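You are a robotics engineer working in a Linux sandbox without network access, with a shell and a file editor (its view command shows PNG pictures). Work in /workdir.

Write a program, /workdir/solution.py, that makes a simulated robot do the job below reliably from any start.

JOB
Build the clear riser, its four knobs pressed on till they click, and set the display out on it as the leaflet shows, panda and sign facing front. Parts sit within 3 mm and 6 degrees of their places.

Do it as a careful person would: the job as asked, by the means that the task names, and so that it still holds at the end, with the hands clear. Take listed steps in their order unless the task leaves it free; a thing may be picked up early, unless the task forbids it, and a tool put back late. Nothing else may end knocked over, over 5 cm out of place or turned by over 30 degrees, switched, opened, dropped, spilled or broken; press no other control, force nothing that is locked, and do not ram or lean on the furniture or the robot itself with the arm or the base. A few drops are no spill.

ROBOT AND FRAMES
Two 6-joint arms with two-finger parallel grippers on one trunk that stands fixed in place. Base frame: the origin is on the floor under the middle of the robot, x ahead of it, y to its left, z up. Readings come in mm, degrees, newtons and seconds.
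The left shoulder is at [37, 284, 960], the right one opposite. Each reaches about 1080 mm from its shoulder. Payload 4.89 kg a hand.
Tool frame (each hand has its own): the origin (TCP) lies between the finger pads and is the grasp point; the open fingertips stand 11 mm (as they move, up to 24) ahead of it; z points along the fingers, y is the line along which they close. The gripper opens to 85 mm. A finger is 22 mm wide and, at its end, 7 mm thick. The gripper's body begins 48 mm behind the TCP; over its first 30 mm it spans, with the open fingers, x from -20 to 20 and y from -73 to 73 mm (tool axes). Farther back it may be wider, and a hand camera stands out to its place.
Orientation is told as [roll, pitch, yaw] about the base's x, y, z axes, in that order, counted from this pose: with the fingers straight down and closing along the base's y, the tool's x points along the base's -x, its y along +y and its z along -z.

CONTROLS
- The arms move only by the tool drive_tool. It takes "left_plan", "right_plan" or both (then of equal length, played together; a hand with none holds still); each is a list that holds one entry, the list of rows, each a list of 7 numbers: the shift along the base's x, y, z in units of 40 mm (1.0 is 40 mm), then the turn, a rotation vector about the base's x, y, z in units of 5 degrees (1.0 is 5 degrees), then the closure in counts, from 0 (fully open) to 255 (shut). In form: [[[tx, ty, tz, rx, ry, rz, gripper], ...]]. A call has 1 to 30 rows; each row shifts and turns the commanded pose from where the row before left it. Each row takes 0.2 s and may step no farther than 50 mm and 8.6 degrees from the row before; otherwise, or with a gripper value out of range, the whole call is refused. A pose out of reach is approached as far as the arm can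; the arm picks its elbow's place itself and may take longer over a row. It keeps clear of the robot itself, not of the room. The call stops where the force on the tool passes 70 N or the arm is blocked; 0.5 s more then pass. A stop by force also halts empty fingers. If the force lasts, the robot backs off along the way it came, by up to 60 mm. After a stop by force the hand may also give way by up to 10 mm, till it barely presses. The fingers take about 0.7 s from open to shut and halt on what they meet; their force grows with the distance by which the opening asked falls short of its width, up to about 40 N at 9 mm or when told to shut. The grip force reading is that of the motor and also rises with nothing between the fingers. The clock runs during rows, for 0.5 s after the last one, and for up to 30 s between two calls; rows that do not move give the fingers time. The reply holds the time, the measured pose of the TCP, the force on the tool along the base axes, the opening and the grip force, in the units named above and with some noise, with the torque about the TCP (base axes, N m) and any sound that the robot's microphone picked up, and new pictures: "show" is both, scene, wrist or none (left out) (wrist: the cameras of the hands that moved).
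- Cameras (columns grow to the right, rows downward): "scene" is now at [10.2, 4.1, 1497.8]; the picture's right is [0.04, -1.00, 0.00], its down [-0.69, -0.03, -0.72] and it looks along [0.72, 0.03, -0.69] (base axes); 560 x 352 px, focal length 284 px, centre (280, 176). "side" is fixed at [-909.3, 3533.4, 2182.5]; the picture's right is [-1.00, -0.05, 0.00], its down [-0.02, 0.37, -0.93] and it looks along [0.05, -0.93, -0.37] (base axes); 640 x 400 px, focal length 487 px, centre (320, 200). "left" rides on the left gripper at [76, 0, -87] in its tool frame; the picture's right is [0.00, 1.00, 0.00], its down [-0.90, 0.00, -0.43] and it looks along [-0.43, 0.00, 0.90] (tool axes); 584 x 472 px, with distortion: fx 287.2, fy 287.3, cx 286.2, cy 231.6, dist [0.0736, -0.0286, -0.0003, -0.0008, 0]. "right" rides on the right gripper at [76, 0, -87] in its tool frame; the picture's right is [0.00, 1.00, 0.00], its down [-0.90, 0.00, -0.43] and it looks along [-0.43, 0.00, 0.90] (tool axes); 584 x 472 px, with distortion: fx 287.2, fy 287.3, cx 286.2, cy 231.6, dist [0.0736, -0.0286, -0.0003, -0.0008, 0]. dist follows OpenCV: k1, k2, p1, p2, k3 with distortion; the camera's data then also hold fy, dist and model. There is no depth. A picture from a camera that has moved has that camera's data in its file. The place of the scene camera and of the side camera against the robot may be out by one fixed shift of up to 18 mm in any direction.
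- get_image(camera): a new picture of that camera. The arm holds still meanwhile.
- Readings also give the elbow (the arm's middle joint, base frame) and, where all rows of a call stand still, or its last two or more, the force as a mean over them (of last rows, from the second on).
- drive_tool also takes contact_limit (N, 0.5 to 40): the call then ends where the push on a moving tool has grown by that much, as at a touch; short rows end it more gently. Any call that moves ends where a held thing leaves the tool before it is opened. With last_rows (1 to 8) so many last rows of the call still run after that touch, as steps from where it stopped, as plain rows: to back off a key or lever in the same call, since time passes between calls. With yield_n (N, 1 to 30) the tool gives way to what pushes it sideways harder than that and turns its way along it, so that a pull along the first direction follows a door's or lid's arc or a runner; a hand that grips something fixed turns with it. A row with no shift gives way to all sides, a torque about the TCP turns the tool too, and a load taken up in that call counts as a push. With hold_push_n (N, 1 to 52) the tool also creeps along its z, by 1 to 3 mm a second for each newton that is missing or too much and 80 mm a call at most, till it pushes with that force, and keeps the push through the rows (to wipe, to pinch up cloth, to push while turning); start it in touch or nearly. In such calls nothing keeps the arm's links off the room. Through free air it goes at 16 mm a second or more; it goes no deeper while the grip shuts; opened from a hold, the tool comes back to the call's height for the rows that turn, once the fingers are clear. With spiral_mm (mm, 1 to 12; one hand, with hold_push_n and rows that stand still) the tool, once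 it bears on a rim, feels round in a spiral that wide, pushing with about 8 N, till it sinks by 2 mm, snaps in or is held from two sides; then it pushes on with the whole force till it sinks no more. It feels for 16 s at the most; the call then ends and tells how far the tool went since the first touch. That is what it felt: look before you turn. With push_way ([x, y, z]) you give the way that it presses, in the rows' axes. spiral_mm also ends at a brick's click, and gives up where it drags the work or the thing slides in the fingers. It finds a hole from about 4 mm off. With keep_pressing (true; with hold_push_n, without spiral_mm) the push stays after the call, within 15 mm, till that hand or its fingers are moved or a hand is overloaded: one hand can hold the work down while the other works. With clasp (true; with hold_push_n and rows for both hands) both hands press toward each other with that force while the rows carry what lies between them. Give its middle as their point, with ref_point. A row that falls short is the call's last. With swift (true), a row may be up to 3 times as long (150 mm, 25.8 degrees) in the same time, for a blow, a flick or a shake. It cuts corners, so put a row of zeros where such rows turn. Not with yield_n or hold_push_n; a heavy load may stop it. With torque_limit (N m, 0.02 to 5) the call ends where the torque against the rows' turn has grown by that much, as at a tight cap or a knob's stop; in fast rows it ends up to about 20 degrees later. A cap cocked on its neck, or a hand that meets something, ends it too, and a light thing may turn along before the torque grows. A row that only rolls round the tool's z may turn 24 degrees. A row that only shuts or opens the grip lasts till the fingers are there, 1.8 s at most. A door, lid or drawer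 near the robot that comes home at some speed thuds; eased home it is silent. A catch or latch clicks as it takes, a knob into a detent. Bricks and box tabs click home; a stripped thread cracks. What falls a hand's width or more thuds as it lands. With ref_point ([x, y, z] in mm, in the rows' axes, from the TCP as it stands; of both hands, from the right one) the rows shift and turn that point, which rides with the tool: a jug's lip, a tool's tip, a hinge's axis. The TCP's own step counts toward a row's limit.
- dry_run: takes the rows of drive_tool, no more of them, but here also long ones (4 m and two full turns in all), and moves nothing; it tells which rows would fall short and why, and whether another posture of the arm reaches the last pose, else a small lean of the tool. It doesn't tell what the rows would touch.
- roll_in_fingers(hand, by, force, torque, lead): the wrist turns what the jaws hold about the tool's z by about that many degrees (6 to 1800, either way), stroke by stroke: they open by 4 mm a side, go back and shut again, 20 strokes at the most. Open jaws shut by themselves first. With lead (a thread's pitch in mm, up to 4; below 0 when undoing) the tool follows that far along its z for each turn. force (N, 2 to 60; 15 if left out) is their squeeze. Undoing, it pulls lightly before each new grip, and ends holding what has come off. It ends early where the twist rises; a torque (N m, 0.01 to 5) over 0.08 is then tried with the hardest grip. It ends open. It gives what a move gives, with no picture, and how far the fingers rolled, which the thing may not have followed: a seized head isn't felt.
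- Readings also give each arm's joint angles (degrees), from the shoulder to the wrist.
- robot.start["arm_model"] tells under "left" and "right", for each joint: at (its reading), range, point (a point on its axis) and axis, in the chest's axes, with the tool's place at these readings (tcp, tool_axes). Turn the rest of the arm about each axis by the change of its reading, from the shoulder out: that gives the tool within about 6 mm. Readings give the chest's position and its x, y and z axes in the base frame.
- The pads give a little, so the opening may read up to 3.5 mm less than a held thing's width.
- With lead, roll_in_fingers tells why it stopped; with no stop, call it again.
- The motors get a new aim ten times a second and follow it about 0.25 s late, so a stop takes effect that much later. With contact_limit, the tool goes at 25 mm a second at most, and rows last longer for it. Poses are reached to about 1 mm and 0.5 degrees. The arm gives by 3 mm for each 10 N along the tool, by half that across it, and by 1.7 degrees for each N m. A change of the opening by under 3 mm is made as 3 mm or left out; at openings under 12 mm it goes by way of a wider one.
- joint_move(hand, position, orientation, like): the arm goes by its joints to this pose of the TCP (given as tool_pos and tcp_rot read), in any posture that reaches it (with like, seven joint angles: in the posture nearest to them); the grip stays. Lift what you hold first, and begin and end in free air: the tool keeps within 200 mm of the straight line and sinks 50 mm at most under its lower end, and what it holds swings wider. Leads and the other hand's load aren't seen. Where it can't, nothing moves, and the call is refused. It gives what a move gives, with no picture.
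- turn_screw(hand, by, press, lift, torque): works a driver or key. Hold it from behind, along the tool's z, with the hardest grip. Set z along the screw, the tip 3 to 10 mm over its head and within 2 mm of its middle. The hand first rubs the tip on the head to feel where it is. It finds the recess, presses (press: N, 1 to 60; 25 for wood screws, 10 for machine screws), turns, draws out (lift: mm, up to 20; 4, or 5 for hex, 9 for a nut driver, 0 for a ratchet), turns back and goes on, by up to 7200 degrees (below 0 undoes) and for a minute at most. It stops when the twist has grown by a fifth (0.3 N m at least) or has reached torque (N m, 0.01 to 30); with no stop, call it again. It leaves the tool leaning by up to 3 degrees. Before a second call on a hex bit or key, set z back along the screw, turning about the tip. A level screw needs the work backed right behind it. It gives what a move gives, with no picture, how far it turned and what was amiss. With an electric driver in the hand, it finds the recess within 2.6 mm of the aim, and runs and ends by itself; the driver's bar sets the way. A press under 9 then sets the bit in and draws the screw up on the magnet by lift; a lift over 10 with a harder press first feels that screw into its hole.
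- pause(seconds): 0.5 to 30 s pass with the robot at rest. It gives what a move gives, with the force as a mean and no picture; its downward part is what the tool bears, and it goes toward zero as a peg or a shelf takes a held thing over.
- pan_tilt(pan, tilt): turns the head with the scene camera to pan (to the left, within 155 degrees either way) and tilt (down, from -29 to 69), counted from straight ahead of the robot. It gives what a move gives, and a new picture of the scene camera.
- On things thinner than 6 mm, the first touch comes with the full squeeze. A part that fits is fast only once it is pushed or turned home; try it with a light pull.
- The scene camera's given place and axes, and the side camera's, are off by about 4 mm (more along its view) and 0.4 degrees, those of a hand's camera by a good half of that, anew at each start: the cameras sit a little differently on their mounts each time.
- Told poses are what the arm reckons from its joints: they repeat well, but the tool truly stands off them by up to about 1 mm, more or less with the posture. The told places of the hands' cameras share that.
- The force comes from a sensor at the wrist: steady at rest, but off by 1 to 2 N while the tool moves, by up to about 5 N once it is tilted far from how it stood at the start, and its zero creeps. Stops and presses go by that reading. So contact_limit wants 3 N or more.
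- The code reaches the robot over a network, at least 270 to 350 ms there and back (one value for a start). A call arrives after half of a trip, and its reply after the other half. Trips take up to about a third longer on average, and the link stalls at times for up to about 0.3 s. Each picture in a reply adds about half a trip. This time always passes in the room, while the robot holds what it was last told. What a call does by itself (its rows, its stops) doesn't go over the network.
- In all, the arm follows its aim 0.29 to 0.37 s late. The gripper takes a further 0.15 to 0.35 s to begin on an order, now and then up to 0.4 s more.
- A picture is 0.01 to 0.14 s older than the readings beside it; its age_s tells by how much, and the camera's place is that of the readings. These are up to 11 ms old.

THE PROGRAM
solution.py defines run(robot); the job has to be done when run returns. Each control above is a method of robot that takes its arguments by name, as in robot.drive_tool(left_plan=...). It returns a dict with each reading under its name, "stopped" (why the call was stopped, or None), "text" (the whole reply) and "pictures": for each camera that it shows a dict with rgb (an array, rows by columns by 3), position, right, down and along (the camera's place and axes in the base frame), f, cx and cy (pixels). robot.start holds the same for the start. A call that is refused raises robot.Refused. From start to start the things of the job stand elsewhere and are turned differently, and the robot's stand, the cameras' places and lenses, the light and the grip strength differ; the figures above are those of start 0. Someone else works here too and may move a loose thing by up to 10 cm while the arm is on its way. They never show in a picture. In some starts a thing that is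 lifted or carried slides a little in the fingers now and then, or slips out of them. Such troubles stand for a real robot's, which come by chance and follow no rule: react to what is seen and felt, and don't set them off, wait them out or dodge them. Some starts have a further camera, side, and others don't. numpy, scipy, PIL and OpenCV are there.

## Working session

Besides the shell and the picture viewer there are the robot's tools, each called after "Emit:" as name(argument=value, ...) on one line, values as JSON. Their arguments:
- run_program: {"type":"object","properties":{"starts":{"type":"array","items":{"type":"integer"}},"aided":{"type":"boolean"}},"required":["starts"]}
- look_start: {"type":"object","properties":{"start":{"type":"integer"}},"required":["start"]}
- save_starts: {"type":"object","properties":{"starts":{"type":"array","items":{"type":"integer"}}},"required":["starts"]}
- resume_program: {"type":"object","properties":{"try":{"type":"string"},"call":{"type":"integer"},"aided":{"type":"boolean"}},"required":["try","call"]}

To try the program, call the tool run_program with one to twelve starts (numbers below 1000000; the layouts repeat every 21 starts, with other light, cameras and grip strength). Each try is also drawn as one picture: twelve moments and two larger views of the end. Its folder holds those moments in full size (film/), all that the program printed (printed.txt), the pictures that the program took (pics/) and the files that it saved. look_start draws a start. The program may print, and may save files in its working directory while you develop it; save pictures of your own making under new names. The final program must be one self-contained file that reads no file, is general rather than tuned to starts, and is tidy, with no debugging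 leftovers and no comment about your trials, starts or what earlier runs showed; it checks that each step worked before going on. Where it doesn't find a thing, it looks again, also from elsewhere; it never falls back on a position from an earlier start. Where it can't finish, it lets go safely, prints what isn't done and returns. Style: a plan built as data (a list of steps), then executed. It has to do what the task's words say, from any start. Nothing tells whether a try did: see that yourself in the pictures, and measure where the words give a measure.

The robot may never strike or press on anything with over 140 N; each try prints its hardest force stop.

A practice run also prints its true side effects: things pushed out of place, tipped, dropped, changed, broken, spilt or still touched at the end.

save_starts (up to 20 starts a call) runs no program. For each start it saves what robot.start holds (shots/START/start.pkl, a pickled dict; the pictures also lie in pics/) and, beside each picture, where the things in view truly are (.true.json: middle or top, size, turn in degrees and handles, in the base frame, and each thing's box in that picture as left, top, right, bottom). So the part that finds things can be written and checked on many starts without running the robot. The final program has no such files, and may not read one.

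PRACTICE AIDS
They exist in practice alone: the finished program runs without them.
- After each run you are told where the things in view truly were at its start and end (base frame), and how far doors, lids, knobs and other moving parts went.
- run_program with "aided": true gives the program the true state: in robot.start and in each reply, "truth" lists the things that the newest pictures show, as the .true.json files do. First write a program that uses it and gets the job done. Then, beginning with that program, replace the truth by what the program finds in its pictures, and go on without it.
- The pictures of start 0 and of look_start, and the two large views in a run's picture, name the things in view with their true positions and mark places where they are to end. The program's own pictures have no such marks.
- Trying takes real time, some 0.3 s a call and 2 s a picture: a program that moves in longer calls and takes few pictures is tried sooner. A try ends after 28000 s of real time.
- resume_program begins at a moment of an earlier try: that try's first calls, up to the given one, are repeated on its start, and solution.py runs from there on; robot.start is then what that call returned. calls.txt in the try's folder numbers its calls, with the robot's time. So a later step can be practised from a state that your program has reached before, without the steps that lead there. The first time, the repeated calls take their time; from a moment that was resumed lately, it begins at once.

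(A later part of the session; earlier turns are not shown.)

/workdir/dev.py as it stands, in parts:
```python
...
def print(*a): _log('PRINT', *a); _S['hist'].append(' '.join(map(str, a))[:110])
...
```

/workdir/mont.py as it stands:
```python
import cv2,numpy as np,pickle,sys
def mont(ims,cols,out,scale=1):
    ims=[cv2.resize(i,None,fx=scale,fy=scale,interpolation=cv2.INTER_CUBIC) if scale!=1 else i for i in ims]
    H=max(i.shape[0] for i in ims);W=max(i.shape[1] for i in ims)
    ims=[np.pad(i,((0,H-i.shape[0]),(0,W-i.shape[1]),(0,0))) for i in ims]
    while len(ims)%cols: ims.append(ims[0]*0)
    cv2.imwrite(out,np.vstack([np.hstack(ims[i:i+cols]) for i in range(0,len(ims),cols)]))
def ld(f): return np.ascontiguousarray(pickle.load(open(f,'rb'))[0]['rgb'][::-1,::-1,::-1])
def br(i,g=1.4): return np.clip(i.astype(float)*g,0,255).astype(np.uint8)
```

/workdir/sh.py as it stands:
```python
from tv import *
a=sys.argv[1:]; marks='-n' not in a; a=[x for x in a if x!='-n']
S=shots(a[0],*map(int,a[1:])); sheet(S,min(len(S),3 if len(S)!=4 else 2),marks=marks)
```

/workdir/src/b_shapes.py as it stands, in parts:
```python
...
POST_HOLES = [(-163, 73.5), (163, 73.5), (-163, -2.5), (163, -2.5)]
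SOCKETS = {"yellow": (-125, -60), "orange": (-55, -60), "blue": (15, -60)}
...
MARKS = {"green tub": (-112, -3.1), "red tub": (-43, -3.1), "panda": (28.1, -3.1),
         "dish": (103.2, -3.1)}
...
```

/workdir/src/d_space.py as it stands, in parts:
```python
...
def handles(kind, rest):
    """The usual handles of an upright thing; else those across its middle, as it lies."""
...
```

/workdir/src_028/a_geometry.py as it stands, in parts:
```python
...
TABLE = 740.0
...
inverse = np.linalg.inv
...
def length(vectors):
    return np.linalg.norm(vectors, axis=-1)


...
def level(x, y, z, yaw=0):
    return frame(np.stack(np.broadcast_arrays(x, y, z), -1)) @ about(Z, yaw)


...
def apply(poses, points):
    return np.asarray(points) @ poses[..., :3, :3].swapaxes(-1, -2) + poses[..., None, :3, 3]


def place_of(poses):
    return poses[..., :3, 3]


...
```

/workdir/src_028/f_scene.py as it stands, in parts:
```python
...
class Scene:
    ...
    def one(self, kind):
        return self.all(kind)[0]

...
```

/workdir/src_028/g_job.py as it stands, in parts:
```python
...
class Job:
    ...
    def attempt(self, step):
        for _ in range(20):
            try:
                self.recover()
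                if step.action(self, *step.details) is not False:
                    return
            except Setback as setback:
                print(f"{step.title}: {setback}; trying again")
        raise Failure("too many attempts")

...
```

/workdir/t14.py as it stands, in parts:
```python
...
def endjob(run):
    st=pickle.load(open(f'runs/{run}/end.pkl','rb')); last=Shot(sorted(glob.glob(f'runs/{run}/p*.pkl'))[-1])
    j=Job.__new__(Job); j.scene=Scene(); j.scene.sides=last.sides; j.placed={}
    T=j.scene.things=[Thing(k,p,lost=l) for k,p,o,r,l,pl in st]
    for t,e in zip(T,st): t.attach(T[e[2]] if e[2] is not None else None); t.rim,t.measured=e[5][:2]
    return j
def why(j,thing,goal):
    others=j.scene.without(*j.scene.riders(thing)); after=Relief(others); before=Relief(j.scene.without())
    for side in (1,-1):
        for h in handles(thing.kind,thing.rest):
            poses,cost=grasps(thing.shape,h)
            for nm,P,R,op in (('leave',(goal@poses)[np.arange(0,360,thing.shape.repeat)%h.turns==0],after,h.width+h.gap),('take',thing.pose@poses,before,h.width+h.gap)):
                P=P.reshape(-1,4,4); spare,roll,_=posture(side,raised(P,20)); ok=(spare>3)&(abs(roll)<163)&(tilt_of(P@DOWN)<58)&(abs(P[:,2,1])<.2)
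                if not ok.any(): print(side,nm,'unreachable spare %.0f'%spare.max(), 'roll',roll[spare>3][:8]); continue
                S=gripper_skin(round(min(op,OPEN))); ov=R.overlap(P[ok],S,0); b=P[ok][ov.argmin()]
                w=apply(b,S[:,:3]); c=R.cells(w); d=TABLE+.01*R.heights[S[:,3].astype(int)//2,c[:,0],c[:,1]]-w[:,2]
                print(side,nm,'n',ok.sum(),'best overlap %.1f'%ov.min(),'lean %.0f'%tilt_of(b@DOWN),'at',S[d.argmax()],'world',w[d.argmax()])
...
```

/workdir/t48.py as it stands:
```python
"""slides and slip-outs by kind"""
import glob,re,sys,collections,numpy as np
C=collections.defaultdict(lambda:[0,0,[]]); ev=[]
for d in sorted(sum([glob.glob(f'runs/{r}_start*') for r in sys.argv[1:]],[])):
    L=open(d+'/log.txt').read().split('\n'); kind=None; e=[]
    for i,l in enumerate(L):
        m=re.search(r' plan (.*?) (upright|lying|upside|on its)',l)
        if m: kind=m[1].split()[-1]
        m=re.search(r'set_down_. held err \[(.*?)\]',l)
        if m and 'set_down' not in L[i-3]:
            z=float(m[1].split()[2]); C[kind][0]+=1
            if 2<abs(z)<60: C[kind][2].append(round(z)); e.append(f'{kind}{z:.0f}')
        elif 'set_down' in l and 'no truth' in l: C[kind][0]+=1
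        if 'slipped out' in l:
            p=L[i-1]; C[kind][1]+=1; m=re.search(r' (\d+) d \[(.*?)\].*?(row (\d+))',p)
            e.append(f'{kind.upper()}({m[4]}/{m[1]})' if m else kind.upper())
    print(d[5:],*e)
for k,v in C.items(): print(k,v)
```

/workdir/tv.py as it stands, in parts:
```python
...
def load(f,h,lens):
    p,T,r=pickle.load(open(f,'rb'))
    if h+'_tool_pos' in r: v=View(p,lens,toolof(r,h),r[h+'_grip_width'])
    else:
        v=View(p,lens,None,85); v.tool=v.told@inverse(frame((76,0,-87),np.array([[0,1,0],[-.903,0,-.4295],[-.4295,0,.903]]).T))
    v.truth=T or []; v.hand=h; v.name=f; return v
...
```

```bash
cd /workdir && python sh.py 029_start86 125 128 130 131 && sed -i 's/(goal@poses)\[np.arange(0,360,thing.shape.repeat)%h.turns==0\]/goal@poses/; s/abs(roll)<163/abs(roll)<169/; s/abs(P\[:,2,1\])<.2/abs(P[:,2,1])<.3/' t14.py && python - <<'E'
from t14 import *
j=endjob('029_start86'); t=j.scene.one('panda'); print(t.centre, place_of(j.scene.one('plinth').pose))
for h in handles('panda',t.rest): print(h)
why(j,t,level(900,-400,TABLE))
E
```

```text
[ 875.5 -243.7  760.5] [806.1 -31.9 740. ]
Handle(width=np.float64(42.61606599656639), depths=(1.2, 8, 20), azimuths=(0, 180), at=(0, 0), shifts=(0, -2, 2), squeeze=13, gap=7, lean=55, hover=0, cost=0, rest='lying 315')
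1 leave unreachable spare -241 roll []
1 take unreachable spare -26 roll []
-1 leave n 108 best overlap -35.9 lean 44 at [ 11.  -32.3  21.1   0. ] world [ 920.8 -424.7  775.9]
-1 take n 118 best overlap 83.3 lean 50 at [ 3.3 32.3 21.1  0. ] world [ 865.2 -212.7  766.7]
```

View /workdir/v/a.png

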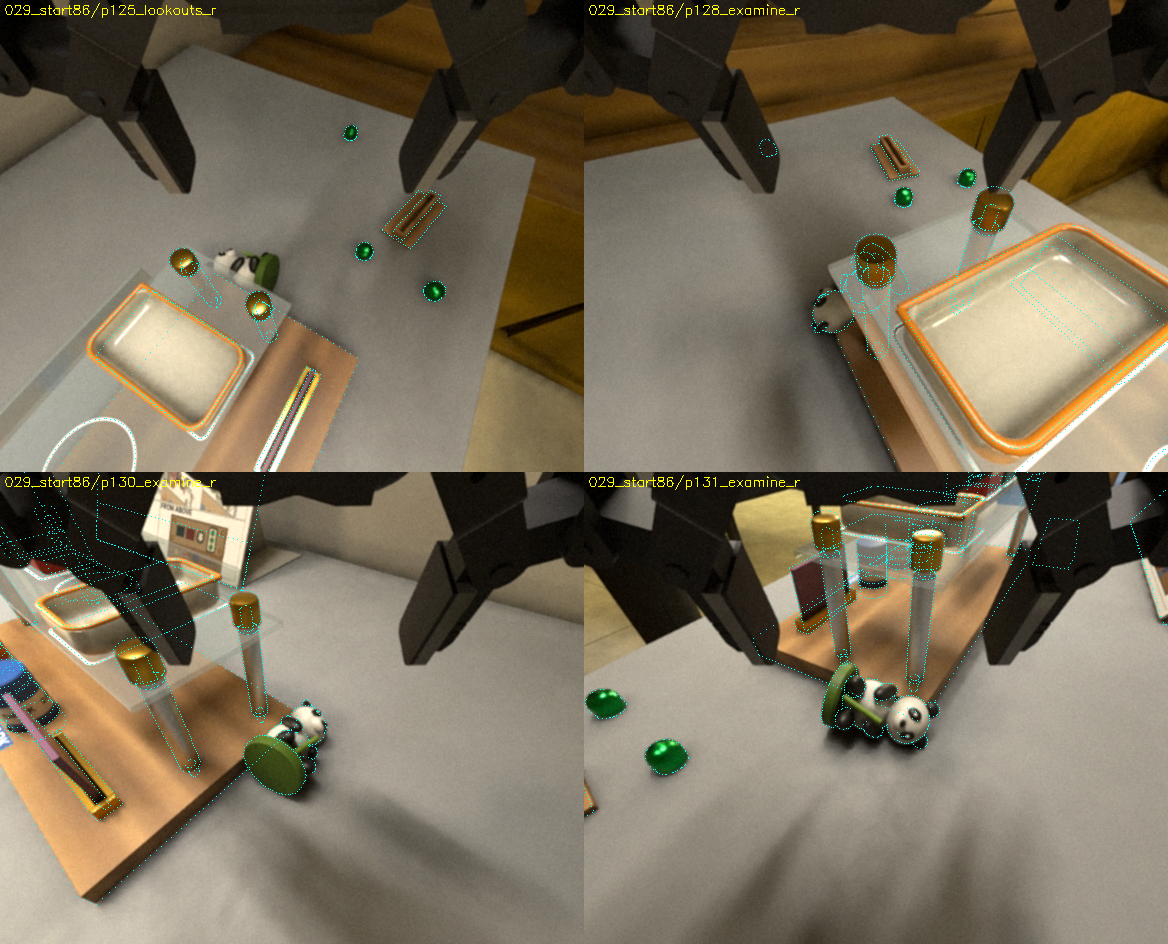

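Emit:
run_program(starts=[96,97,98,99,100,101,102,103,105,106,107,108], aided=true)

```text
start 96: the program ran to its end; ended at 1752 s after 647 calls; force stops 0; side effects: none; picture: runs/032_start96/film.png
truly, at the start (base frame, mm): riser plinth middle [899.0, 6.0, 756.0], turned -84.0 degrees; riser post middle [978.0, 448.0, 801.0], turned -117.0 degrees; riser post middle [956.0, 406.0, 801.0], turned -117.0 degrees; riser post middle [934.0, 363.0, 801.0], turned -117.0 degrees; riser post middle [912.0, 320.0, 801.0], turned -117.0 degrees; clear riser deck middle [684.0, 4.0, 755.0], turned -86.0 degrees; small cocoa tub middle [924.0, -241.0, 784.0], turned -80.0 degrees; small cocoa tub middle [745.0, -460.0, 784.0], turned 82.0 degrees; panda ornament middle [660.0, -250.0, 780.0], turned -177.0 degrees; oblong sweet dish middle [840.0, -370.0, 750.0], turned -171.0 degrees; foil truffle middle [1047.0, -221.0, 750.0], turned 85.0 degrees; foil truffle middle [622.0, -331.0, 750.0], turned 33.0 degrees; foil truffle middle [961.0, -365.0, 750.0], turned 94.0 degrees; roast sample tin middle [689.0, 517.0, 771.0], turned -92.0 degrees; roast sample tin middle [636.0, 395.0, 771.0], turned -30.0 degrees; roast sample tin middle [731.0, 243.0, 771.0], turned -105.0 degrees
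truly, at the end (base frame, mm): riser plinth middle [806.0, 12.0, 756.0], turned -89.0 degrees; riser post middle [805.0, -151.0, 803.0], turned -149.0 degrees; riser post middle [802.0, 175.0, 803.0], turned -134.0 degrees; riser post middle [881.0, -150.0, 803.0], turned -151.0 degrees; riser post middle [878.0, 175.0, 803.0], turned -137.0 degrees; clear riser deck middle [841.0, 13.0, 860.0], turned -90.0 degrees; small cocoa tub middle [839.0, 124.0, 894.0], turned -90.0 degrees; small cocoa tub middle [837.0, 56.0, 894.0], turned 90.0 degrees; panda ornament middle [839.0, -16.0, 890.0], turned -90.0 degrees; oblong sweet dish middle [840.0, -91.0, 860.0], turned -90.0 degrees; foil truffle middle [841.0, -91.0, 864.0], turned 161.0 degrees; foil truffle middle [864.0, -90.0, 864.0], turned 99.0 degrees; roast sample tin middle [746.0, 137.0, 777.0], turned -62.0 degrees; roast sample tin middle [746.0, 67.0, 777.0], turned -59.0 degrees; roast sample tin middle [747.0, -4.0, 777.0], turned -149.0 degrees; cocoa sign middle [747.0, -98.0, 790.0], turned -90.0 degrees
9 setbacks; ['The riser is built and the display is set out.']

start 97: the program ran to its end; ended at 1378 s after 518 calls; force stops 0; side effects: none; picture: runs/032_start97/film.png
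truly, at the start (base frame, mm): riser plinth middle [1009.0, -108.0, 756.0], turned -170.0 degrees; riser post middle [941.0, 372.0, 801.0], turned -102.0 degrees; riser post middle [931.0, 325.0, 801.0], turned -102.0 degrees; riser post middle [921.0, 278.0, 801.0], turned -102.0 degrees; riser post middle [911.0, 231.0, 801.0], turned -102.0 degrees; clear riser deck middle [690.0, 36.0, 755.0], turned -90.0 degrees; small cocoa tub middle [650.0, -211.0, 784.0], turned 112.0 degrees; small cocoa tub middle [755.0, -475.0, 784.0], turned -90.0 degrees; panda ornament middle [737.0, -272.0, 780.0], turned -63.0 degrees; oblong sweet dish middle [835.0, -365.0, 750.0], turned 82.0 degrees; foil truffle middle [950.0, -472.0, 750.0], turned -77.0 degrees; foil truffle middle [601.0, -108.0, 750.0], turned -79.0 degrees; foil truffle middle [749.0, -393.0, 750.0], turned 155.0 degrees; roast sample tin middle [653.0, 380.0, 771.0], turned -5.0 degrees; roast sample tin middle [791.0, 489.0, 771.0], turned 13.0 degrees; roast sample tin middle [805.0, 200.0, 771.0], turned 44.0 degrees
truly, at the end (base frame, mm): riser plinth middle [808.0, 10.0, 756.0], turned -90.0 degrees; riser post middle [805.0, -153.0, 803.0], turned -135.0 degrees; riser post middle [805.0, 174.0, 803.0], turned -105.0 degrees; riser post middle [881.0, -153.0, 803.0], turned -153.0 degrees; riser post middle [881.0, 173.0, 803.0], turned -105.0 degrees; clear riser deck middle [842.0, 10.0, 860.0], turned -90.0 degrees; small cocoa tub middle [839.0, 123.0, 894.0], turned 90.0 degrees; small cocoa tub middle [841.0, 54.0, 894.0], turned -90.0 degrees; panda ornament middle [839.0, -17.0, 890.0], turned -89.0 degrees; oblong sweet dish middle [840.0, -93.0, 860.0], turned 90.0 degrees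; roast sample tin middle [749.0, 136.0, 777.0], turned -20.0 degrees; roast sample tin middle [749.0, 65.0, 777.0], turned -18.0 degrees; roast sample tin middle [748.0, -5.0, 777.0], turned 28.0 degrees; cocoa sign middle [748.0, -100.0, 790.0], turned -90.0 degrees; riser knob middle [881.0, 173.0, 859.0], turned -145.0 degrees; riser knob middle [881.0, -153.0, 859.0], turned -76.0 degrees
3 setbacks; ['The riser is built and the display is set out.']

start 98: the program ran to its end; ended at 1749 s after 659 calls; force stops 0; side effects: none; picture: runs/032_start98/film.png
truly, at the start (base frame, mm): riser plinth middle [864.0, 37.0, 756.0], turned -89.0 degrees; riser post middle [942.0, 489.0, 801.0], turned -87.0 degrees; riser post middle [944.0, 441.0, 801.0], turned -87.0 degrees; riser post middle [947.0, 393.0, 801.0], turned -87.0 degrees; riser post middle [950.0, 346.0, 801.0], turned -87.0 degrees; clear riser deck middle [682.0, 41.0, 755.0], turned -94.0 degrees; small cocoa tub middle [1092.0, -207.0, 784.0], turned 73.0 degrees; small cocoa tub middle [883.0, -325.0, 784.0], turned 129.0 degrees; panda ornament middle [963.0, -440.0, 780.0], turned -172.0 degrees; oblong sweet dish middle [718.0, -218.0, 750.0], turned -84.0 degrees; foil truffle middle [907.0, -198.0, 750.0], turned 55.0 degrees; foil truffle middle [758.0, -366.0, 750.0], turned 70.0 degrees; foil truffle middle [1039.0, -336.0, 750.0], turned 180.0 degrees; roast sample tin middle [783.0, 536.0, 771.0], turned 44.0 degrees; roast sample tin middle [746.0, 451.0, 771.0], turned 39.0 degrees; roast sample tin middle [752.0, 365.0, 771.0], turned -37.0 degrees
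truly, at the end (base frame, mm): riser plinth middle [804.0, 49.0, 756.0], turned -90.0 degrees; riser post middle [802.0, -114.0, 803.0], turned -120.0 degrees; riser post middle [801.0, 212.0, 803.0], turned -104.0 degrees; riser post middle [878.0, -114.0, 803.0], turned -150.0 degrees; riser post middle [877.0, 212.0, 803.0], turned -90.0 degrees; clear riser deck middle [838.0, 49.0, 860.0], turned -90.0 degrees; small cocoa tub middle [837.0, 160.0, 894.0], turned 90.0 degrees; small cocoa tub middle [837.0, 92.0, 894.0], turned 90.0 degrees; panda ornament middle [836.0, 20.0, 890.0], turned -90.0 degrees; oblong sweet dish middle [838.0, -55.0, 860.0], turned -90.0 degrees; foil truffle middle [837.0, -55.0, 864.0], turned 84.0 degrees; roast sample tin middle [744.0, 173.0, 777.0], turned 29.0 degrees; roast sample tin middle [744.0, 103.0, 777.0], turned 8.0 degrees; roast sample tin middle [744.0, 33.0, 777.0], turned -66.0 degrees; cocoa sign middle [744.0, -63.0, 790.0], turned -90.0 degrees; riser knob middle [877.0, 212.0, 859.0], turned -99.0 degrees
5 setbacks; ['The riser is built and the display is set out.']

start 99: the program ran to its end; ended at 1139 s after 433 calls; force stops 0; side effects: none; picture: runs/032_start99/film.png
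truly, at the start (base frame, mm): riser plinth middle [875.0, 36.0, 756.0], turned -90.0 degrees; riser post middle [942.0, 480.0, 801.0], turned -76.0 degrees; riser post middle [954.0, 433.0, 801.0], turned -76.0 degrees; riser post middle [966.0, 387.0, 801.0], turned -76.0 degrees; riser post middle [977.0, 340.0, 801.0], turned -76.0 degrees; clear riser deck middle [687.0, 76.0, 755.0], turned -85.0 degrees; small cocoa tub middle [1053.0, -121.0, 784.0], turned -71.0 degrees; small cocoa tub middle [1010.0, -218.0, 784.0], turned -65.0 degrees; panda ornament middle [832.0, -387.0, 780.0], turned 15.0 degrees; oblong sweet dish middle [699.0, -214.0, 750.0], turned 146.0 degrees; foil truffle middle [911.0, -384.0, 750.0], turned 100.0 degrees; foil truffle middle [916.0, -305.0, 750.0], turned -106.0 degrees; foil truffle middle [710.0, -455.0, 750.0], turned -163.0 degrees; roast sample tin middle [985.0, 269.0, 771.0], turned 3.0 degrees; roast sample tin middle [721.0, 374.0, 771.0], turned -129.0 degrees; roast sample tin middle [732.0, 489.0, 771.0], turned 178.0 degrees
truly, at the end (base frame, mm): riser plinth middle [807.0, 58.0, 756.0], turned -90.0 degrees; riser post middle [805.0, -105.0, 803.0], turned -123.0 degrees; riser post middle [804.0, 221.0, 803.0], turned -90.0 degrees; riser post middle [881.0, -104.0, 803.0], turned -135.0 degrees; riser post middle [880.0, 221.0, 803.0], turned -77.0 degrees; clear riser deck middle [843.0, 59.0, 860.0], turned -90.0 degrees; small cocoa tub middle [840.0, 171.0, 894.0], turned -90.0 degrees; small cocoa tub middle [839.0, 102.0, 894.0], turned -90.0 degrees; panda ornament middle [840.0, 30.0, 890.0], turned -90.0 degrees; oblong sweet dish middle [840.0, -44.0, 860.0], turned 89.0 degrees; foil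 truffle middle [840.0, -43.0, 864.0], turned -91.0 degrees; roast sample tin middle [747.0, 183.0, 777.0], turned -12.0 degrees; roast sample tin middle [748.0, 112.0, 777.0], turned -143.0 degrees; roast sample tin middle [747.0, 42.0, 777.0], turned 132.0 degrees; cocoa sign middle [748.0, -51.0, 790.0], turned -90.0 degrees; riser knob middle [880.0, 221.0, 859.0], turned -178.0 degrees
0 setbacks; ['The riser is built and the display is set out.']

start 100: the program ran to its end; ended at 1279 s after 465 calls; force stops 0; side effects: none; picture: runs/032_start100/film.png
truly, at the start (base frame, mm): riser plinth middle [998.0, -78.0, 756.0], turned 3.0 degrees; riser post middle [937.0, 489.0, 801.0], turned -101.0 degrees; riser post middle [928.0, 442.0, 801.0], turned -101.0 degrees; riser post middle [918.0, 395.0, 801.0], turned -101.0 degrees; riser post middle [909.0, 347.0, 801.0], turned -101.0 degrees; clear riser deck middle [682.0, 28.0, 755.0], turned -90.0 degrees; small cocoa tub middle [990.0, -247.0, 784.0], turned -21.0 degrees; small cocoa tub middle [774.0, -451.0, 784.0], turned -56.0 degrees; panda ornament middle [877.0, -475.0, 780.0], turned -95.0 degrees; oblong sweet dish middle [1001.0, -384.0, 750.0], turned 140.0 degrees; foil truffle middle [733.0, -341.0, 750.0], turned 19.0 degrees; foil truffle middle [851.0, -223.0, 750.0], turned 99.0 degrees; foil truffle middle [873.0, -291.0, 750.0], turned -133.0 degrees; roast sample tin middle [716.0, 413.0, 771.0], turned 134.0 degrees; roast sample tin middle [749.0, 311.0, 771.0], turned 110.0 degrees; roast sample tin middle [787.0, 120.0, 771.0], turned 122.0 degrees
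truly, at the end (base frame, mm): riser plinth middle [810.0, 3.0, 756.0], turned -88.0 degrees; riser post middle [813.0, -160.0, 803.0], turned -148.0 degrees; riser post middle [801.0, 166.0, 803.0], turned -118.0 degrees; riser post middle [889.0, -158.0, 803.0], turned -133.0 degrees; riser post middle [877.0, 168.0, 803.0], turned -118.0 degrees; clear riser deck middle [844.0, 3.0, 860.0], turned -88.0 degrees; small cocoa tub middle [838.0, 116.0, 894.0], turned -87.0 degrees; small cocoa tub middle [840.0, 46.0, 894.0], turned -88.0 degrees; panda ornament middle [844.0, -25.0, 890.0], turned -88.0 degrees; oblong sweet dish middle [846.0, -100.0, 860.0], turned 92.0 degrees; foil truffle middle [874.0, -99.0, 864.0], turned 17.0 degrees; foil truffle middle [845.0, -100.0, 864.0], turned 115.0 degrees; foil truffle middle [817.0, -101.0, 864.0], turned -116.0 degrees; roast sample tin middle [745.0, 125.0, 777.0], turned 120.0 degrees; roast sample tin middle [749.0, 55.0, 777.0], turned 97.0 degrees; roast sample tin middle [751.0, -15.0, 777.0], turned 110.0 degrees
1 setbacks; ['The riser is built and the display is set out.']

start 101: the program ran to its end; ended at 1149 s after 426 calls; force stops 0; side effects: none; picture: runs/032_start101/film.png
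truly, at the start (base frame, mm): riser plinth middle [867.0, 47.0, 756.0], turned -90.0 degrees; riser post middle [972.0, 442.0, 801.0], turned -107.0 degrees; riser post middle [957.0, 396.0, 801.0], turned -107.0 degrees; riser post middle [943.0, 351.0, 801.0], turned -107.0 degrees; riser post middle [929.0, 305.0, 801.0], turned -107.0 degrees; clear riser deck middle [677.0, 39.0, 755.0], turned -91.0 degrees; small cocoa tub middle [1036.0, -65.0, 784.0], turned -69.0 degrees; small cocoa tub middle [1039.0, -158.0, 784.0], turned -139.0 degrees; panda ornament middle [703.0, -443.0, 780.0], turned -54.0 degrees; oblong sweet dish middle [857.0, -232.0, 750.0], turned -127.0 degrees; foil truffle middle [1008.0, -310.0, 750.0], turned -138.0 degrees; foil truffle middle [979.0, -374.0, 750.0], turned 77.0 degrees; foil truffle middle [700.0, -199.0, 750.0], turned -94.0 degrees; roast sample tin middle [679.0, 376.0, 771.0], turned 99.0 degrees; roast sample tin middle [743.0, 524.0, 771.0], turned -11.0 degrees; roast sample tin middle [686.0, 280.0, 771.0], turned 149.0 degrees
truly, at the end (base frame, mm): riser plinth middle [806.0, 39.0, 756.0], turned -90.0 degrees; riser post middle [804.0, -124.0, 803.0], turned -148.0 degrees; riser post middle [801.0, 202.0, 803.0], turned -120.0 degrees; riser post middle [880.0, -124.0, 803.0], turned -150.0 degrees; riser post middle [878.0, 203.0, 803.0], turned -119.0 degrees; clear riser deck middle [841.0, 39.0, 860.0], turned -90.0 degrees; small cocoa tub middle [837.0, 151.0, 894.0], turned -89.0 degrees; small cocoa tub middle [838.0, 83.0, 894.0], turned -90.0 degrees; panda ornament middle [838.0, 13.0, 890.0], turned -89.0 degrees; oblong sweet dish middle [839.0, -65.0, 860.0], turned -89.0 degrees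; foil truffle middle [810.0, -65.0, 864.0], turned -124.0 degrees; foil truffle middle [868.0, -64.0, 864.0], turned 94.0 degrees; foil truffle middle [839.0, -65.0, 864.0], turned -64.0 degrees; roast sample tin middle [745.0, 163.0, 777.0], turned 85.0 degrees; roast sample tin middle [746.0, 92.0, 777.0], turned -40.0 degrees; roast sample tin middle [746.0, 22.0, 777.0], turned 104.0 degrees
1 setbacks; ['The riser is built and the display is set out.']

start 102: the program ran to its end; ended at 1289 s after 474 calls; force stops 0; side effects: none; picture: runs/032_start102/film.png
truly, at the start (base frame, mm): riser plinth middle [1011.0, 111.0, 756.0], turned 0.0 degrees; riser post middle [922.0, 511.0, 801.0], turned -84.0 degrees; riser post middle [927.0, 463.0, 801.0], turned -84.0 degrees; riser post middle [931.0, 416.0, 801.0], turned -84.0 degrees; riser post middle [936.0, 368.0, 801.0], turned -84.0 degrees; clear riser deck middle [733.0, 150.0, 755.0], turned -88.0 degrees; small cocoa tub middle [884.0, -72.0, 784.0], turned 137.0 degrees; small cocoa tub middle [828.0, -299.0, 784.0], turned 123.0 degrees; panda ornament middle [914.0, -353.0, 780.0], turned -173.0 degrees; oblong sweet dish middle [869.0, -190.0, 750.0], turned -43.0 degrees; foil truffle middle [984.0, -146.0, 750.0], turned -117.0 degrees; foil truffle middle [618.0, -183.0, 750.0], turned 113.0 degrees; foil truffle middle [750.0, -374.0, 750.0], turned 168.0 degrees; roast sample tin middle [935.0, 653.0, 771.0], turned 1.0 degrees; roast sample tin middle [678.0, 536.0, 771.0], turned 92.0 degrees; roast sample tin middle [866.0, 253.0, 771.0], turned -21.0 degrees
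truly, at the end (base frame, mm): riser plinth middle [810.0, 83.0, 756.0], turned -88.0 degrees; riser post middle [812.0, -79.0, 803.0], turned -118.0 degrees; riser post middle [802.0, 246.0, 803.0], turned -104.0 degrees; riser post middle [888.0, -77.0, 803.0], turned -163.0 degrees; riser post middle [877.0, 249.0, 803.0], turned -88.0 degrees; clear riser deck middle [844.0, 84.0, 860.0], turned -88.0 degrees; small cocoa tub middle [838.0, 196.0, 894.0], turned 92.0 degrees; small cocoa tub middle [841.0, 128.0, 894.0], turned 92.0 degrees; panda ornament middle [842.0, 54.0, 890.0], turned -88.0 degrees; oblong sweet dish middle [845.0, -19.0, 860.0], turned -88.0 degrees; foil truffle middle [845.0, -17.0, 864.0], turned -55.0 degrees; roast sample tin middle [746.0, 208.0, 777.0], turned -13.0 degrees; roast sample tin middle [748.0, 137.0, 777.0], turned 64.0 degrees; roast sample tin middle [751.0, 66.0, 777.0], turned -50.0 degrees; cocoa sign middle [753.0, -27.0, 790.0], turned -88.0 degrees; riser knob middle [877.0, 249.0, 859.0], turned 142.0 degrees
1 setbacks; ['The riser is built and the display is set out.']

start 103: the program ran to its end; ended at 1116 s after 432 calls; force stops 0; side effects: none; picture: runs/032_start103/film.png
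truly, at the start (base frame, mm): riser plinth middle [881.0, 56.0, 756.0], turned -83.0 degrees; riser post middle [920.0, 457.0, 801.0], turned -68.0 degrees; riser post middle [937.0, 412.0, 801.0], turned -68.0 degrees; riser post middle [955.0, 368.0, 801.0], turned -68.0 degrees; riser post middle [973.0, 323.0, 801.0], turned -68.0 degrees; clear riser deck middle [686.0, 14.0, 755.0], turned -89.0 degrees; small cocoa tub middle [961.0, -199.0, 784.0], turned -113.0 degrees; small cocoa tub middle [719.0, -431.0, 784.0], turned 135.0 degrees; panda ornament middle [941.0, -403.0, 780.0], turned 138.0 degrees; oblong sweet dish middle [784.0, -215.0, 750.0], turned -94.0 degrees; foil truffle middle [1028.0, -257.0, 750.0], turned 113.0 degrees; foil truffle middle [892.0, -232.0, 750.0], turned 153.0 degrees; foil truffle middle [963.0, -276.0, 750.0], turned 82.0 degrees; roast sample tin middle [771.0, 555.0, 771.0], turned 111.0 degrees; roast sample tin middle [731.0, 392.0, 771.0], turned -1.0 degrees; roast sample tin middle [667.0, 374.0, 771.0], turned 72.0 degrees
truly, at the end (base frame, mm): riser plinth middle [803.0, 52.0, 756.0], turned -89.0 degrees; riser post middle [805.0, -111.0, 803.0], turned -104.0 degrees; riser post middle [796.0, 215.0, 803.0], turned -89.0 degrees; riser post middle [880.0, -109.0, 803.0], turned -149.0 degrees; riser post middle [873.0, 217.0, 803.0], turned -75.0 degrees; clear riser deck middle [838.0, 54.0, 860.0], turned -88.0 degrees; small cocoa tub middle [832.0, 165.0, 894.0], turned -88.0 degrees; small cocoa tub middle [834.0, 95.0, 894.0], turned 91.0 degrees; panda ornament middle [837.0, 24.0, 890.0], turned -89.0 degrees; oblong sweet dish middle [838.0, -50.0, 860.0], turned -88.0 degrees; foil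 truffle middle [837.0, -49.0, 864.0], turned -175.0 degrees; foil truffle middle [808.0, -51.0, 864.0], turned 101.0 degrees; roast sample tin middle [741.0, 175.0, 777.0], turned 97.0 degrees; roast sample tin middle [743.0, 104.0, 777.0], turned -30.0 degrees; roast sample tin middle [744.0, 35.0, 777.0], turned 28.0 degrees; cocoa sign middle [746.0, -60.0, 790.0], turned -88.0 degrees
1 setbacks; ['The riser is built and the display is set out.']

start 105: the program ran to its end; ended at 1234 s after 458 calls; force stops 0; side effects: none; picture: runs/032_start105/film.png
truly, at the start (base frame, mm): riser plinth middle [903.0, 40.0, 756.0], turned -91.0 degrees; riser post middle [956.0, 454.0, 801.0], turned -89.0 degrees; riser post middle [956.0, 406.0, 801.0], turned -89.0 degrees; riser post middle [957.0, 358.0, 801.0], turned -89.0 degrees; riser post middle [958.0, 310.0, 801.0], turned -89.0 degrees; clear riser deck middle [688.0, 64.0, 755.0], turned 97.0 degrees; small cocoa tub middle [789.0, -239.0, 784.0], turned -104.0 degrees; small cocoa tub middle [968.0, -341.0, 784.0], turned 11.0 degrees; panda ornament middle [854.0, -469.0, 780.0], turned 110.0 degrees; oblong sweet dish middle [653.0, -201.0, 750.0], turned 82.0 degrees; foil truffle middle [660.0, -376.0, 750.0], turned 139.0 degrees; foil truffle middle [856.0, -224.0, 750.0], turned 96.0 degrees; foil truffle middle [882.0, -393.0, 750.0], turned -79.0 degrees; roast sample tin middle [784.0, 308.0, 771.0], turned -175.0 degrees; roast sample tin middle [787.0, 554.0, 771.0], turned 82.0 degrees; roast sample tin middle [705.0, 303.0, 771.0], turned 136.0 degrees
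truly, at the end (base frame, mm): riser plinth middle [796.0, 52.0, 756.0], turned -90.0 degrees; riser post middle [794.0, -111.0, 803.0], turned -135.0 degrees; riser post middle [793.0, 215.0, 803.0], turned -105.0 degrees; riser post middle [870.0, -111.0, 803.0], turned -135.0 degrees; riser post middle [868.0, 215.0, 803.0], turned -91.0 degrees; clear riser deck middle [831.0, 51.0, 860.0], turned -90.0 degrees; small cocoa tub middle [829.0, 163.0, 894.0], turned -90.0 degrees; small cocoa tub middle [828.0, 94.0, 894.0], turned 90.0 degrees; panda ornament middle [829.0, 23.0, 890.0], turned -90.0 degrees; oblong sweet dish middle [828.0, -51.0, 860.0], turned 90.0 degrees; roast sample tin middle [736.0, 177.0, 777.0], turned 175.0 degrees; roast sample tin middle [737.0, 106.0, 777.0], turned 52.0 degrees; roast sample tin middle [736.0, 37.0, 777.0], turned 91.0 degrees; cocoa sign middle [736.0, -58.0, 790.0], turned -90.0 degrees; riser knob middle [793.0, 215.0, 859.0], turned -52.0 degrees; riser knob middle [870.0, -111.0, 859.0], turned -149.0 degrees
3 setbacks; ['The riser is built and the display is set out.']

start 106: the program ran to its end; ended at 1091 s after 413 calls; force stops 0; side effects: none; picture: runs/032_start106/film.png
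truly, at the start (base frame, mm): riser plinth middle [876.0, 27.0, 756.0], turned -90.0 degrees; riser post middle [939.0, 475.0, 801.0], turned -90.0 degrees; riser post middle [939.0, 427.0, 801.0], turned -90.0 degrees; riser post middle [938.0, 379.0, 801.0], turned -90.0 degrees; riser post middle [938.0, 331.0, 801.0], turned -90.0 degrees; clear riser deck middle [689.0, 26.0, 755.0], turned -93.0 degrees; small cocoa tub middle [920.0, -256.0, 784.0], turned -78.0 degrees; small cocoa tub middle [816.0, -359.0, 784.0], turned 62.0 degrees; panda ornament middle [674.0, -206.0, 780.0], turned -101.0 degrees; oblong sweet dish middle [816.0, -251.0, 750.0], turned -90.0 degrees; foil truffle middle [627.0, -301.0, 750.0], turned -73.0 degrees; foil truffle middle [983.0, -298.0, 750.0], turned -39.0 degrees; foil truffle middle [723.0, -460.0, 750.0], turned -142.0 degrees; roast sample tin middle [747.0, 532.0, 771.0], turned -28.0 degrees; roast sample tin middle [765.0, 286.0, 771.0], turned 31.0 degrees; roast sample tin middle [848.0, 566.0, 771.0], turned 125.0 degrees
truly, at the end (base frame, mm): riser plinth middle [803.0, 41.0, 756.0], turned -90.0 degrees; riser post middle [800.0, -122.0, 803.0], turned -134.0 degrees; riser post middle [801.0, 203.0, 803.0], turned -105.0 degrees; riser post middle [876.0, -123.0, 803.0], turned -165.0 degrees; riser post middle [877.0, 203.0, 803.0], turned -105.0 degrees; clear riser deck middle [838.0, 41.0, 860.0], turned -90.0 degrees; small cocoa tub middle [836.0, 152.0, 894.0], turned -90.0 degrees; small cocoa tub middle [835.0, 83.0, 894.0], turned 90.0 degrees; panda ornament middle [835.0, 13.0, 890.0], turned -90.0 degrees; oblong sweet dish middle [834.0, -62.0, 860.0], turned -90.0 degrees; roast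 sample tin middle [744.0, 165.0, 777.0], turned -44.0 degrees; roast sample tin middle [744.0, 95.0, 777.0], turned 17.0 degrees; roast sample tin middle [743.0, 25.0, 777.0], turned 80.0 degrees; cocoa sign middle [743.0, -68.0, 790.0], turned -90.0 degrees; riser knob middle [876.0, -123.0, 859.0], turned -178.0 degrees; riser knob middle [801.0, 203.0, 859.0], turned -107.0 degrees
0 setbacks; ['The riser is built and the display is set out.']

start 107: the program ran to its end; ended at 1164 s after 440 calls; force stops 0; side effects: none; picture: runs/032_start107/film.png
truly, at the start (base frame, mm): riser plinth middle [886.0, -51.0, 756.0], turned -95.0 degrees; riser post middle [924.0, 331.0, 801.0], turned -86.0 degrees; riser post middle [927.0, 283.0, 801.0], turned -86.0 degrees; riser post middle [930.0, 235.0, 801.0], turned -86.0 degrees; riser post middle [933.0, 187.0, 801.0], turned -86.0 degrees; clear riser deck middle [684.0, -63.0, 755.0], turned -95.0 degrees; small cocoa tub middle [868.0, -457.0, 784.0], turned 138.0 degrees; small cocoa tub middle [1133.0, -289.0, 784.0], turned 85.0 degrees; panda ornament middle [822.0, -323.0, 780.0], turned 153.0 degrees; oblong sweet dish middle [1026.0, -314.0, 750.0], turned 87.0 degrees; foil truffle middle [662.0, -339.0, 750.0], turned 154.0 degrees; foil truffle middle [755.0, -348.0, 750.0], turned -39.0 degrees; roast sample tin middle [681.0, 217.0, 771.0], turned -125.0 degrees; roast sample tin middle [940.0, 420.0, 771.0], turned 119.0 degrees; roast sample tin middle [774.0, 209.0, 771.0], turned 160.0 degrees; cocoa sign middle [716.0, -433.0, 776.0], turned -103.0 degrees
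truly, at the end (base frame, mm): riser plinth middle [804.0, -32.0, 756.0], turned -91.0 degrees; riser post middle [800.0, -194.0, 803.0], turned -121.0 degrees; riser post middle [804.0, 132.0, 803.0], turned -91.0 degrees; riser post middle [876.0, -195.0, 803.0], turned -150.0 degrees; riser post middle [879.0, 130.0, 803.0], turned -92.0 degrees; clear riser deck middle [839.0, -31.0, 860.0], turned -91.0 degrees; small cocoa tub middle [838.0, 81.0, 894.0], turned 89.0 degrees; small cocoa tub middle [839.0, 12.0, 894.0], turned 89.0 degrees; panda ornament middle [837.0, -59.0, 890.0], turned -91.0 degrees; oblong sweet dish middle [836.0, -134.0, 860.0], turned 90.0 degrees; foil truffle middle [865.0, -134.0, 864.0], turned -59.0 degrees; foil truffle middle [836.0, -133.0, 864.0], turned 7.0 degrees; roast sample tin middle [746.0, 94.0, 777.0], turned -141.0 degrees; roast sample tin middle [746.0, 24.0, 777.0], turned 88.0 degrees; roast sample tin middle [745.0, -46.0, 777.0], turned 114.0 degrees; cocoa sign middle [743.0, -141.0, 790.0], turned -91.0 degrees
0 setbacks; ['The riser is built and the display is set out.']

start 108: the program ran to its end; ended at 1112 s after 419 calls; force stops 0; side effects: none; picture: runs/032_start108/film.png
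truly, at the start (base frame, mm): riser plinth middle [879.0, -38.0, 756.0], turned -87.0 degrees; riser post middle [910.0, 384.0, 801.0], turned -84.0 degrees; riser post middle [915.0, 337.0, 801.0], turned -84.0 degrees; riser post middle [920.0, 289.0, 801.0], turned -84.0 degrees; riser post middle [926.0, 241.0, 801.0], turned -84.0 degrees; clear riser deck middle [690.0, -38.0, 755.0], turned -90.0 degrees; small cocoa tub middle [1060.0, -174.0, 784.0], turned 88.0 degrees; small cocoa tub middle [933.0, -379.0, 784.0], turned 168.0 degrees; panda ornament middle [742.0, -440.0, 780.0], turned -159.0 degrees; oblong sweet dish middle [846.0, -344.0, 750.0], turned -179.0 degrees; foil truffle middle [810.0, -425.0, 750.0], turned -88.0 degrees; foil truffle middle [1017.0, -425.0, 750.0], turned 54.0 degrees; foil truffle middle [673.0, -436.0, 750.0], turned -13.0 degrees; roast sample tin middle [703.0, 196.0, 771.0], turned 15.0 degrees; roast sample tin middle [707.0, 340.0, 771.0], turned 28.0 degrees; roast sample tin middle [995.0, 249.0, 771.0], turned 15.0 degrees
truly, at the end (base frame, mm): riser plinth middle [805.0, -38.0, 756.0], turned -89.0 degrees; riser post middle [806.0, -201.0, 803.0], turned -118.0 degrees; riser post middle [799.0, 124.0, 803.0], turned -104.0 degrees; riser post middle [881.0, -200.0, 803.0], turned -133.0 degrees; riser post middle [875.0, 126.0, 803.0], turned -89.0 degrees; clear riser deck middle [839.0, -38.0, 860.0], turned -89.0 degrees; small cocoa tub middle [834.0, 74.0, 894.0], turned 92.0 degrees; small cocoa tub middle [836.0, 6.0, 894.0], turned -89.0 degrees; panda ornament middle [838.0, -66.0, 890.0], turned -89.0 degrees; oblong sweet dish middle [840.0, -141.0, 860.0], turned -88.0 degrees;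 foil truffle middle [840.0, -140.0, 864.0], turned -41.0 degrees; foil truffle middle [868.0, -141.0, 864.0], turned 78.0 degrees; roast sample tin middle [744.0, 86.0, 777.0], turned -3.0 degrees; roast sample tin middle [744.0, 16.0, 777.0], turned -1.0 degrees; roast sample tin middle [745.0, -54.0, 777.0], turned -29.0 degrees; cocoa sign middle [747.0, -148.0, 790.0], turned -89.0 degrees
0 setbacks; ['The riser is built and the display is set out.']
```

```bash
cd /workdir; for d in runs/032_start*; do echo "== ${d#runs/032_}"; grep PRINT $d/log.txt | grep -v "The riser is built" | sed 's/ PRINT//; s/; trying again//; s/\(knob unseen; \)\+/ku; /; s/sign unseen/su/' | cut -c1-210; done; python t48.py 032 | tail -9
```

```text
== start100
 686.8 set knob 1 on its post: the fingers did not close on the knob as they should
1278.4 GRADE ku; su
== start101
 459.8 stand the sign in its slot: the sign slipped out of the fingers
1148.3 GRADE ku; su; panda [-2.4, -0.2, 0.0] y1 t0
== start102
 281.1 draw the plinth within reach: the plinth slipped out of the fingers
1288.8 GRADE ku; su; panda [2.7, -1.0, 0.0] y0 t0; truffle [-0.4, 1.8, 0.2] y0 t0
== start103
 872.9 set the red tub on its mark: the red tub is not where it was
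1115.0 GRADE ku; su; truffle [-1.9, -0.3, 0.2] y0 t0; truffle [-1.7, -1.4, 0.2] y0 t0
== start105
 464.1 set the yellow tin in its socket: the yellow tin slipped out of the fingers
 624.3 set knob 1 on its post: the knob slipped out of the fingers
 753.4 set knob 3 on its post: the knob is not where it was
1233.0 GRADE ku; su; truffle [-0.2, -1.8, 0.2] y0 t0
== start106
1090.3 GRADE ku; su; truffle [-1.3, -1.3, 0.2] y0 t0; truffle [-1.2, -2.3, 0.2] y0 t0
== start107
1163.2 GRADE ku; su; truffle [-2.0, 0.1, 0.2] y0 t0
== start108
1110.9 GRADE ku; su
== start96
 463.6 set the yellow tin in its socket: the yellow tin slipped out of the fingers
 812.6 set knob 3 on its post: the knob slipped out of the fingers
1312.6 lay truffle 3 in the dish: the truffle slipped out of the fingers
1369.1 lay truffle 3 in the dish: the fingers did not close on the truffle as they should
1427.2 lay truffle 3 in the dish: the fingers did not close on the truffle as they should
1486.4 lay truffle 3 in the dish: the fingers did not close on the truffle as they should
1546.2 lay truffle 3 in the dish: the fingers did not close on the truffle as they should
1606.7 lay truffle 3 in the dish: the fingers did not close on the truffle as they should
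1666.6 lay truffle 3 in the dish: the fingers did not close on the truffle as they should
1751.0 GRADE ku; su; BAD truffle [-0.7, -4.6, 0.2] y0 t96
== start97
 293.8 draw the plinth within reach: the plinth is not where it was
 524.7 stand post 2 in the plinth: the post does not go down into its place
1196.1 set the panda on its mark: the panda slipped out of the fingers
1377.6 GRADE ku; su
== start98
 829.0 set knob 4 on its post: the knob slipped out of the fingers
1068.0 set the green tub on its mark: the green tub slipped out of the fingers
1299.0 set the green tub on its mark: the green tub slipped out of the fingers
1525.2 lay truffle 2 in the dish: the truffle slipped out of the fingers
1584.2 lay truffle 2 in the dish: the fingers did not close on the truffle as they should
1748.5 GRADE ku; su
== start99
1138.2 GRADE ku; su; truffle [-2.1, 0.0, 0.2] y0 t0; truffle [-2.2, 0.0, 0.2] y0 t0; BAD truffle [-3.3, 0.0, 0.2] y0 t0
sign [12, 1, [7]]
tin [36, 2, [3]]
deck [12, 0, [4, 4]]
knob [48, 3, [28, 29]]
tub [25, 2, [4]]
dish [12, 0, []]
panda [12, 1, []]
truffle [36, 2, []]
plinth [0, 1, []]
```

```bash
cd /workdir && cat > t49.py <<'E'
"""final errors of the display, relative to the plinth (fitted by posts and tins), deck and dish"""
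from tv import *
import collections
E=collections.defaultdict(list)
for d in sorted(sum([glob.glob(f'runs/{r}_start*') for r in sys.argv[1:]],[])):
    try: T=pickle.load(open(d+'/endtruth.pkl','rb'))
    except Exception: continue
    get=lambda n:[o for o in T if n in o['name'] and 'block' not in o['name'] and 'rest' not in o['name']]
    pl=get('plinth')[0]; P=level(*pl['centre'][:2],0,pl['yaw']); loc=lambda o:apply(inverse(P),[o['centre']])[0]
    want=[('post',(*a,803)) for a in POST_HOLES]+[('tin',(*a,776.8)) for a in SOCKETS.values()]
    pairs=[(np.array(w[:2]),min(get(n),key=lambda o:length(loc(o)-w))['centre'][:2]) for n,w in want if get(n)]
    pairs=[(a,b) for a,b in pairs if length(apply(P,[(*a,0)])[0,:2]-b)<5]
    if len(pairs)<6: continue
    f=least_squares(lambda v:np.concatenate([apply(P@level(v[0],v[1],0,v[2]),[(*a,0)])[0,:2]-b for a,b in pairs]+[v*.2]),np.zeros(3)).x; P=P@level(f[0],f[1],0,f[2])
    m=lambda k:(MARKS[k][0],MARKS[k][1]+35.5); row={}
    for nm,n,w in [('deck','deck',(0,35.5,860)),('gtub','tub',(*m('green tub'),894)),('rtub','tub',(*m('red tub'),894)),('panda','panda',(*m('panda'),890)),('dish','dish',(*m('dish'),860))]+[(f'tr{y}','truffle',(m('dish')[0],m('dish')[1]+y,863.8)) for y in (0,29,-29)]:
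        if get(n):
            e=loc(min(get(n),key=lambda o:length(loc(o)-w)))-w
            if length(e)<6: row[nm]=e[:2]; E[nm].append(e[:2])
    for k in ('tr0','tr29','tr-29'):
        if k in row and 'dish' in row: E[k+'-dish'].append(row[k]-row['dish'])
    for k in ('gtub','rtub','panda','dish'):
        if k in row and 'deck' in row: E[k+'-deck'].append(row[k]-row['deck'])
for k,v in E.items(): v=np.array(v); print('%-11s n %d mean'%(k,len(v)),v.mean(0).round(2).tolist(),'sd',v.std(0).round(2).tolist(),'max %.1f'%length(v).max())
E
python t49.py 029 032; grep -n "confirm truffle\|confirm dish\|STEP lay\|STEP look\|STEP set the dish" runs/032_start99/log.txt | tail -32 | cut -c1-170
```

```text
deck        n 24 mean [-0.28, -0.86] sd [0.68, 0.5] max 2.0
gtub        n 24 mean [-0.19, 0.12] sd [0.56, 0.79] max 1.8
rtub        n 24 mean [-0.19, -0.06] sd [0.83, 0.78] max 2.0
panda       n 22 mean [0.18, 0.0] sd [0.99, 0.59] max 2.8
dish        n 24 mean [-0.2, -0.14] sd [0.74, 0.61] max 2.1
tr0         n 22 mean [-0.69, -0.32] sd [0.88, 0.83] max 2.6
tr29        n 22 mean [-0.8, -0.18] sd [0.96, 1.19] max 4.6
tr-29       n 22 mean [-0.8, 0.04] sd [0.95, 0.65] max 3.3
tr0-dish    n 22 mean [-0.46, -0.27] sd [0.58, 0.54] max 2.0
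tr29-dish   n 22 mean [-0.57, -0.13] sd [0.64, 1.29] max 5.1
tr-29-dish  n 22 mean [-0.57, 0.09] sd [0.59, 0.73] max 2.1
gtub-deck   n 24 mean [0.09, 0.97] sd [0.61, 0.72] max 2.7
rtub-deck   n 24 mean [0.1, 0.8] sd [1.01, 0.92] max 3.5
panda-deck  n 22 mean [0.48, 0.85] sd [0.93, 0.79] max 2.7
dish-deck   n 24 mean [0.09, 0.72] sd [0.68, 0.82] max 2.9
84: 106.5   confirm dish True n 164 share 0.87 like 0.96 [ 699.6 -214.6  740. ] 145.8 err [ 0.6 -0.6  0. ] yaw -0.2 tilt 0.0/0
85: 106.5   confirm truffle True n 72 share 0.99 like 0.68 [ 916.9 -306.   740. ] 0.0 err [206.9 149.   -0.3] yaw -0.0 tilt 0.0/0
86: 106.5   confirm truffle True n 60 share 1.00 like 0.75 [ 710.6 -456.3  740. ] 0.0 err [ 0.6 -1.3 -0.3] yaw -0.0 tilt 0.0/0
87: 106.5   confirm truffle True n 61 share 1.00 like 0.67 [ 911.7 -385.7  740. ] 0.0 err [201.7  69.3  -0.3] yaw -0.0 tilt 0.0/0
287: 518.2 STEP lay the deck on the posts call 184
529: 963.4 STEP set the dish on its mark call 361
534: 974.6   confirm dish True n 98 share 0.65 like 0.94 [ 699.2 -214.8  740. ] 146.1 err [ 0.2 -0.8  0. ] yaw 0.1 tilt 0.0/0
547: 997.4   confirm dish True n 97 share 0.65 like 0.94 [841.  -44.2 850. ] 89.5 err [ 1.  -0.2  0. ] yaw 0.5 tilt 0.0/0
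568:1033.9 STEP lay truffle 1 in the dish call 388
573:1043.5   confirm truffle True n 61 share 0.80 like 0.74 [ 916.2 -306.   740. ] 0.0 err [ 0.2 -1.  -0.3] yaw 0.0 tilt 0.0/0
580:1056.7   confirm dish True n 63 share 0.70 like 0.88 [840.6 -44.4 850. ] 89.5 err [ 0.6 -0.4  0. ] yaw 0.5 tilt 0.0/0
587:1066.2   confirm dish True n 72 share 0.71 like 0.73 [840.7 -44.6 850. ] 89.5 err [ 0.7 -0.6  0. ] yaw 0.5 tilt 0.0/0
588:1066.2   confirm truffle True n 59 share 0.79 like 0.70 [840.5 -44.6 854. ] 14.5 err [ 0.5 -1.6 -0.3] yaw 0.0 tilt 0.0/0
589:1066.2 STEP lay truffle 2 in the dish call 401
593:1072.4   confirm truffle True n 67 share 0.88 like 0.66 [ 910.7 -385.2  740. ] 0.0 err [-0.3 -1.2 -0.3] yaw 0.0 tilt 0.0/0
601:1087.4   confirm dish True n 68 share 0.82 like 0.96 [840.7 -44.3 850. ] 89.5 err [ 0.7 -0.3  0. ] yaw 0.5 tilt 0.0/0
608:1096.5   confirm dish True n 75 share 0.87 like 0.95 [840.8 -44.4 850. ] 89.5 err [ 0.8 -0.4  0. ] yaw 0.5 tilt 0.0/0
609:1096.5   confirm truffle True n 53 share 0.73 like 0.72 [811.2 -43.3 854. ] 14.5 err [ 0.2 -1.3 -0.3] yaw -0.0 tilt 0.0/0
610:1096.5 STEP lay truffle 3 in the dish call 414
614:1101.7   confirm truffle True n 61 share 0.78 like 0.80 [ 709.8 -455.9  740. ] 0.0 err [-0.2 -0.9 -0.3] yaw -0.0 tilt 0.0/0
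622:1117.3   confirm dish True n 85 share 0.68 like 0.96 [840.8 -43.9 850. ] 89.5 err [0.8 0.1 0. ] yaw 0.5 tilt 0.0/0
629:1126.5   confirm dish True n 98 share 0.69 like 0.97 [840.7 -44.  850. ] 89.5 err [0.7 0.  0. ] yaw 0.5 tilt 0.0/0
630:1126.5   confirm truffle True n 55 share 0.73 like 0.73 [869.4 -43.7 854. ] 29.5 err [ 0.4 -0.7 -0.3] yaw 0.0 tilt 0.0/0
631:1126.5 STEP look the display over call 427
640:1133.1   confirm dish True n 174 share 0.92 like 0.96 [841.  -44.6 850. ] 89.3 err [ 1.  -0.6  0. ] yaw 0.3 tilt 0.0/0
641:1133.1   confirm truffle True n 71 share 0.90 like 0.82 [840.5 -44.  854. ] 14.3 err [ 0.5 -1.  -0.3] yaw 0.0 tilt 0.0/0
642:1133.1   confirm truffle True n 61 share 0.90 like 0.73 [869.6 -43.9 854. ] 29.3 err [ 0.6 -0.9 -0.3] yaw 0.0 tilt 0.0/0
643:1133.1   confirm truffle True n 53 share 0.65 like 0.77 [811.3 -42.9 854. ] 14.3 err [ 0.3 -0.9 -0.3] yaw 0.0 tilt 0.0/0
```

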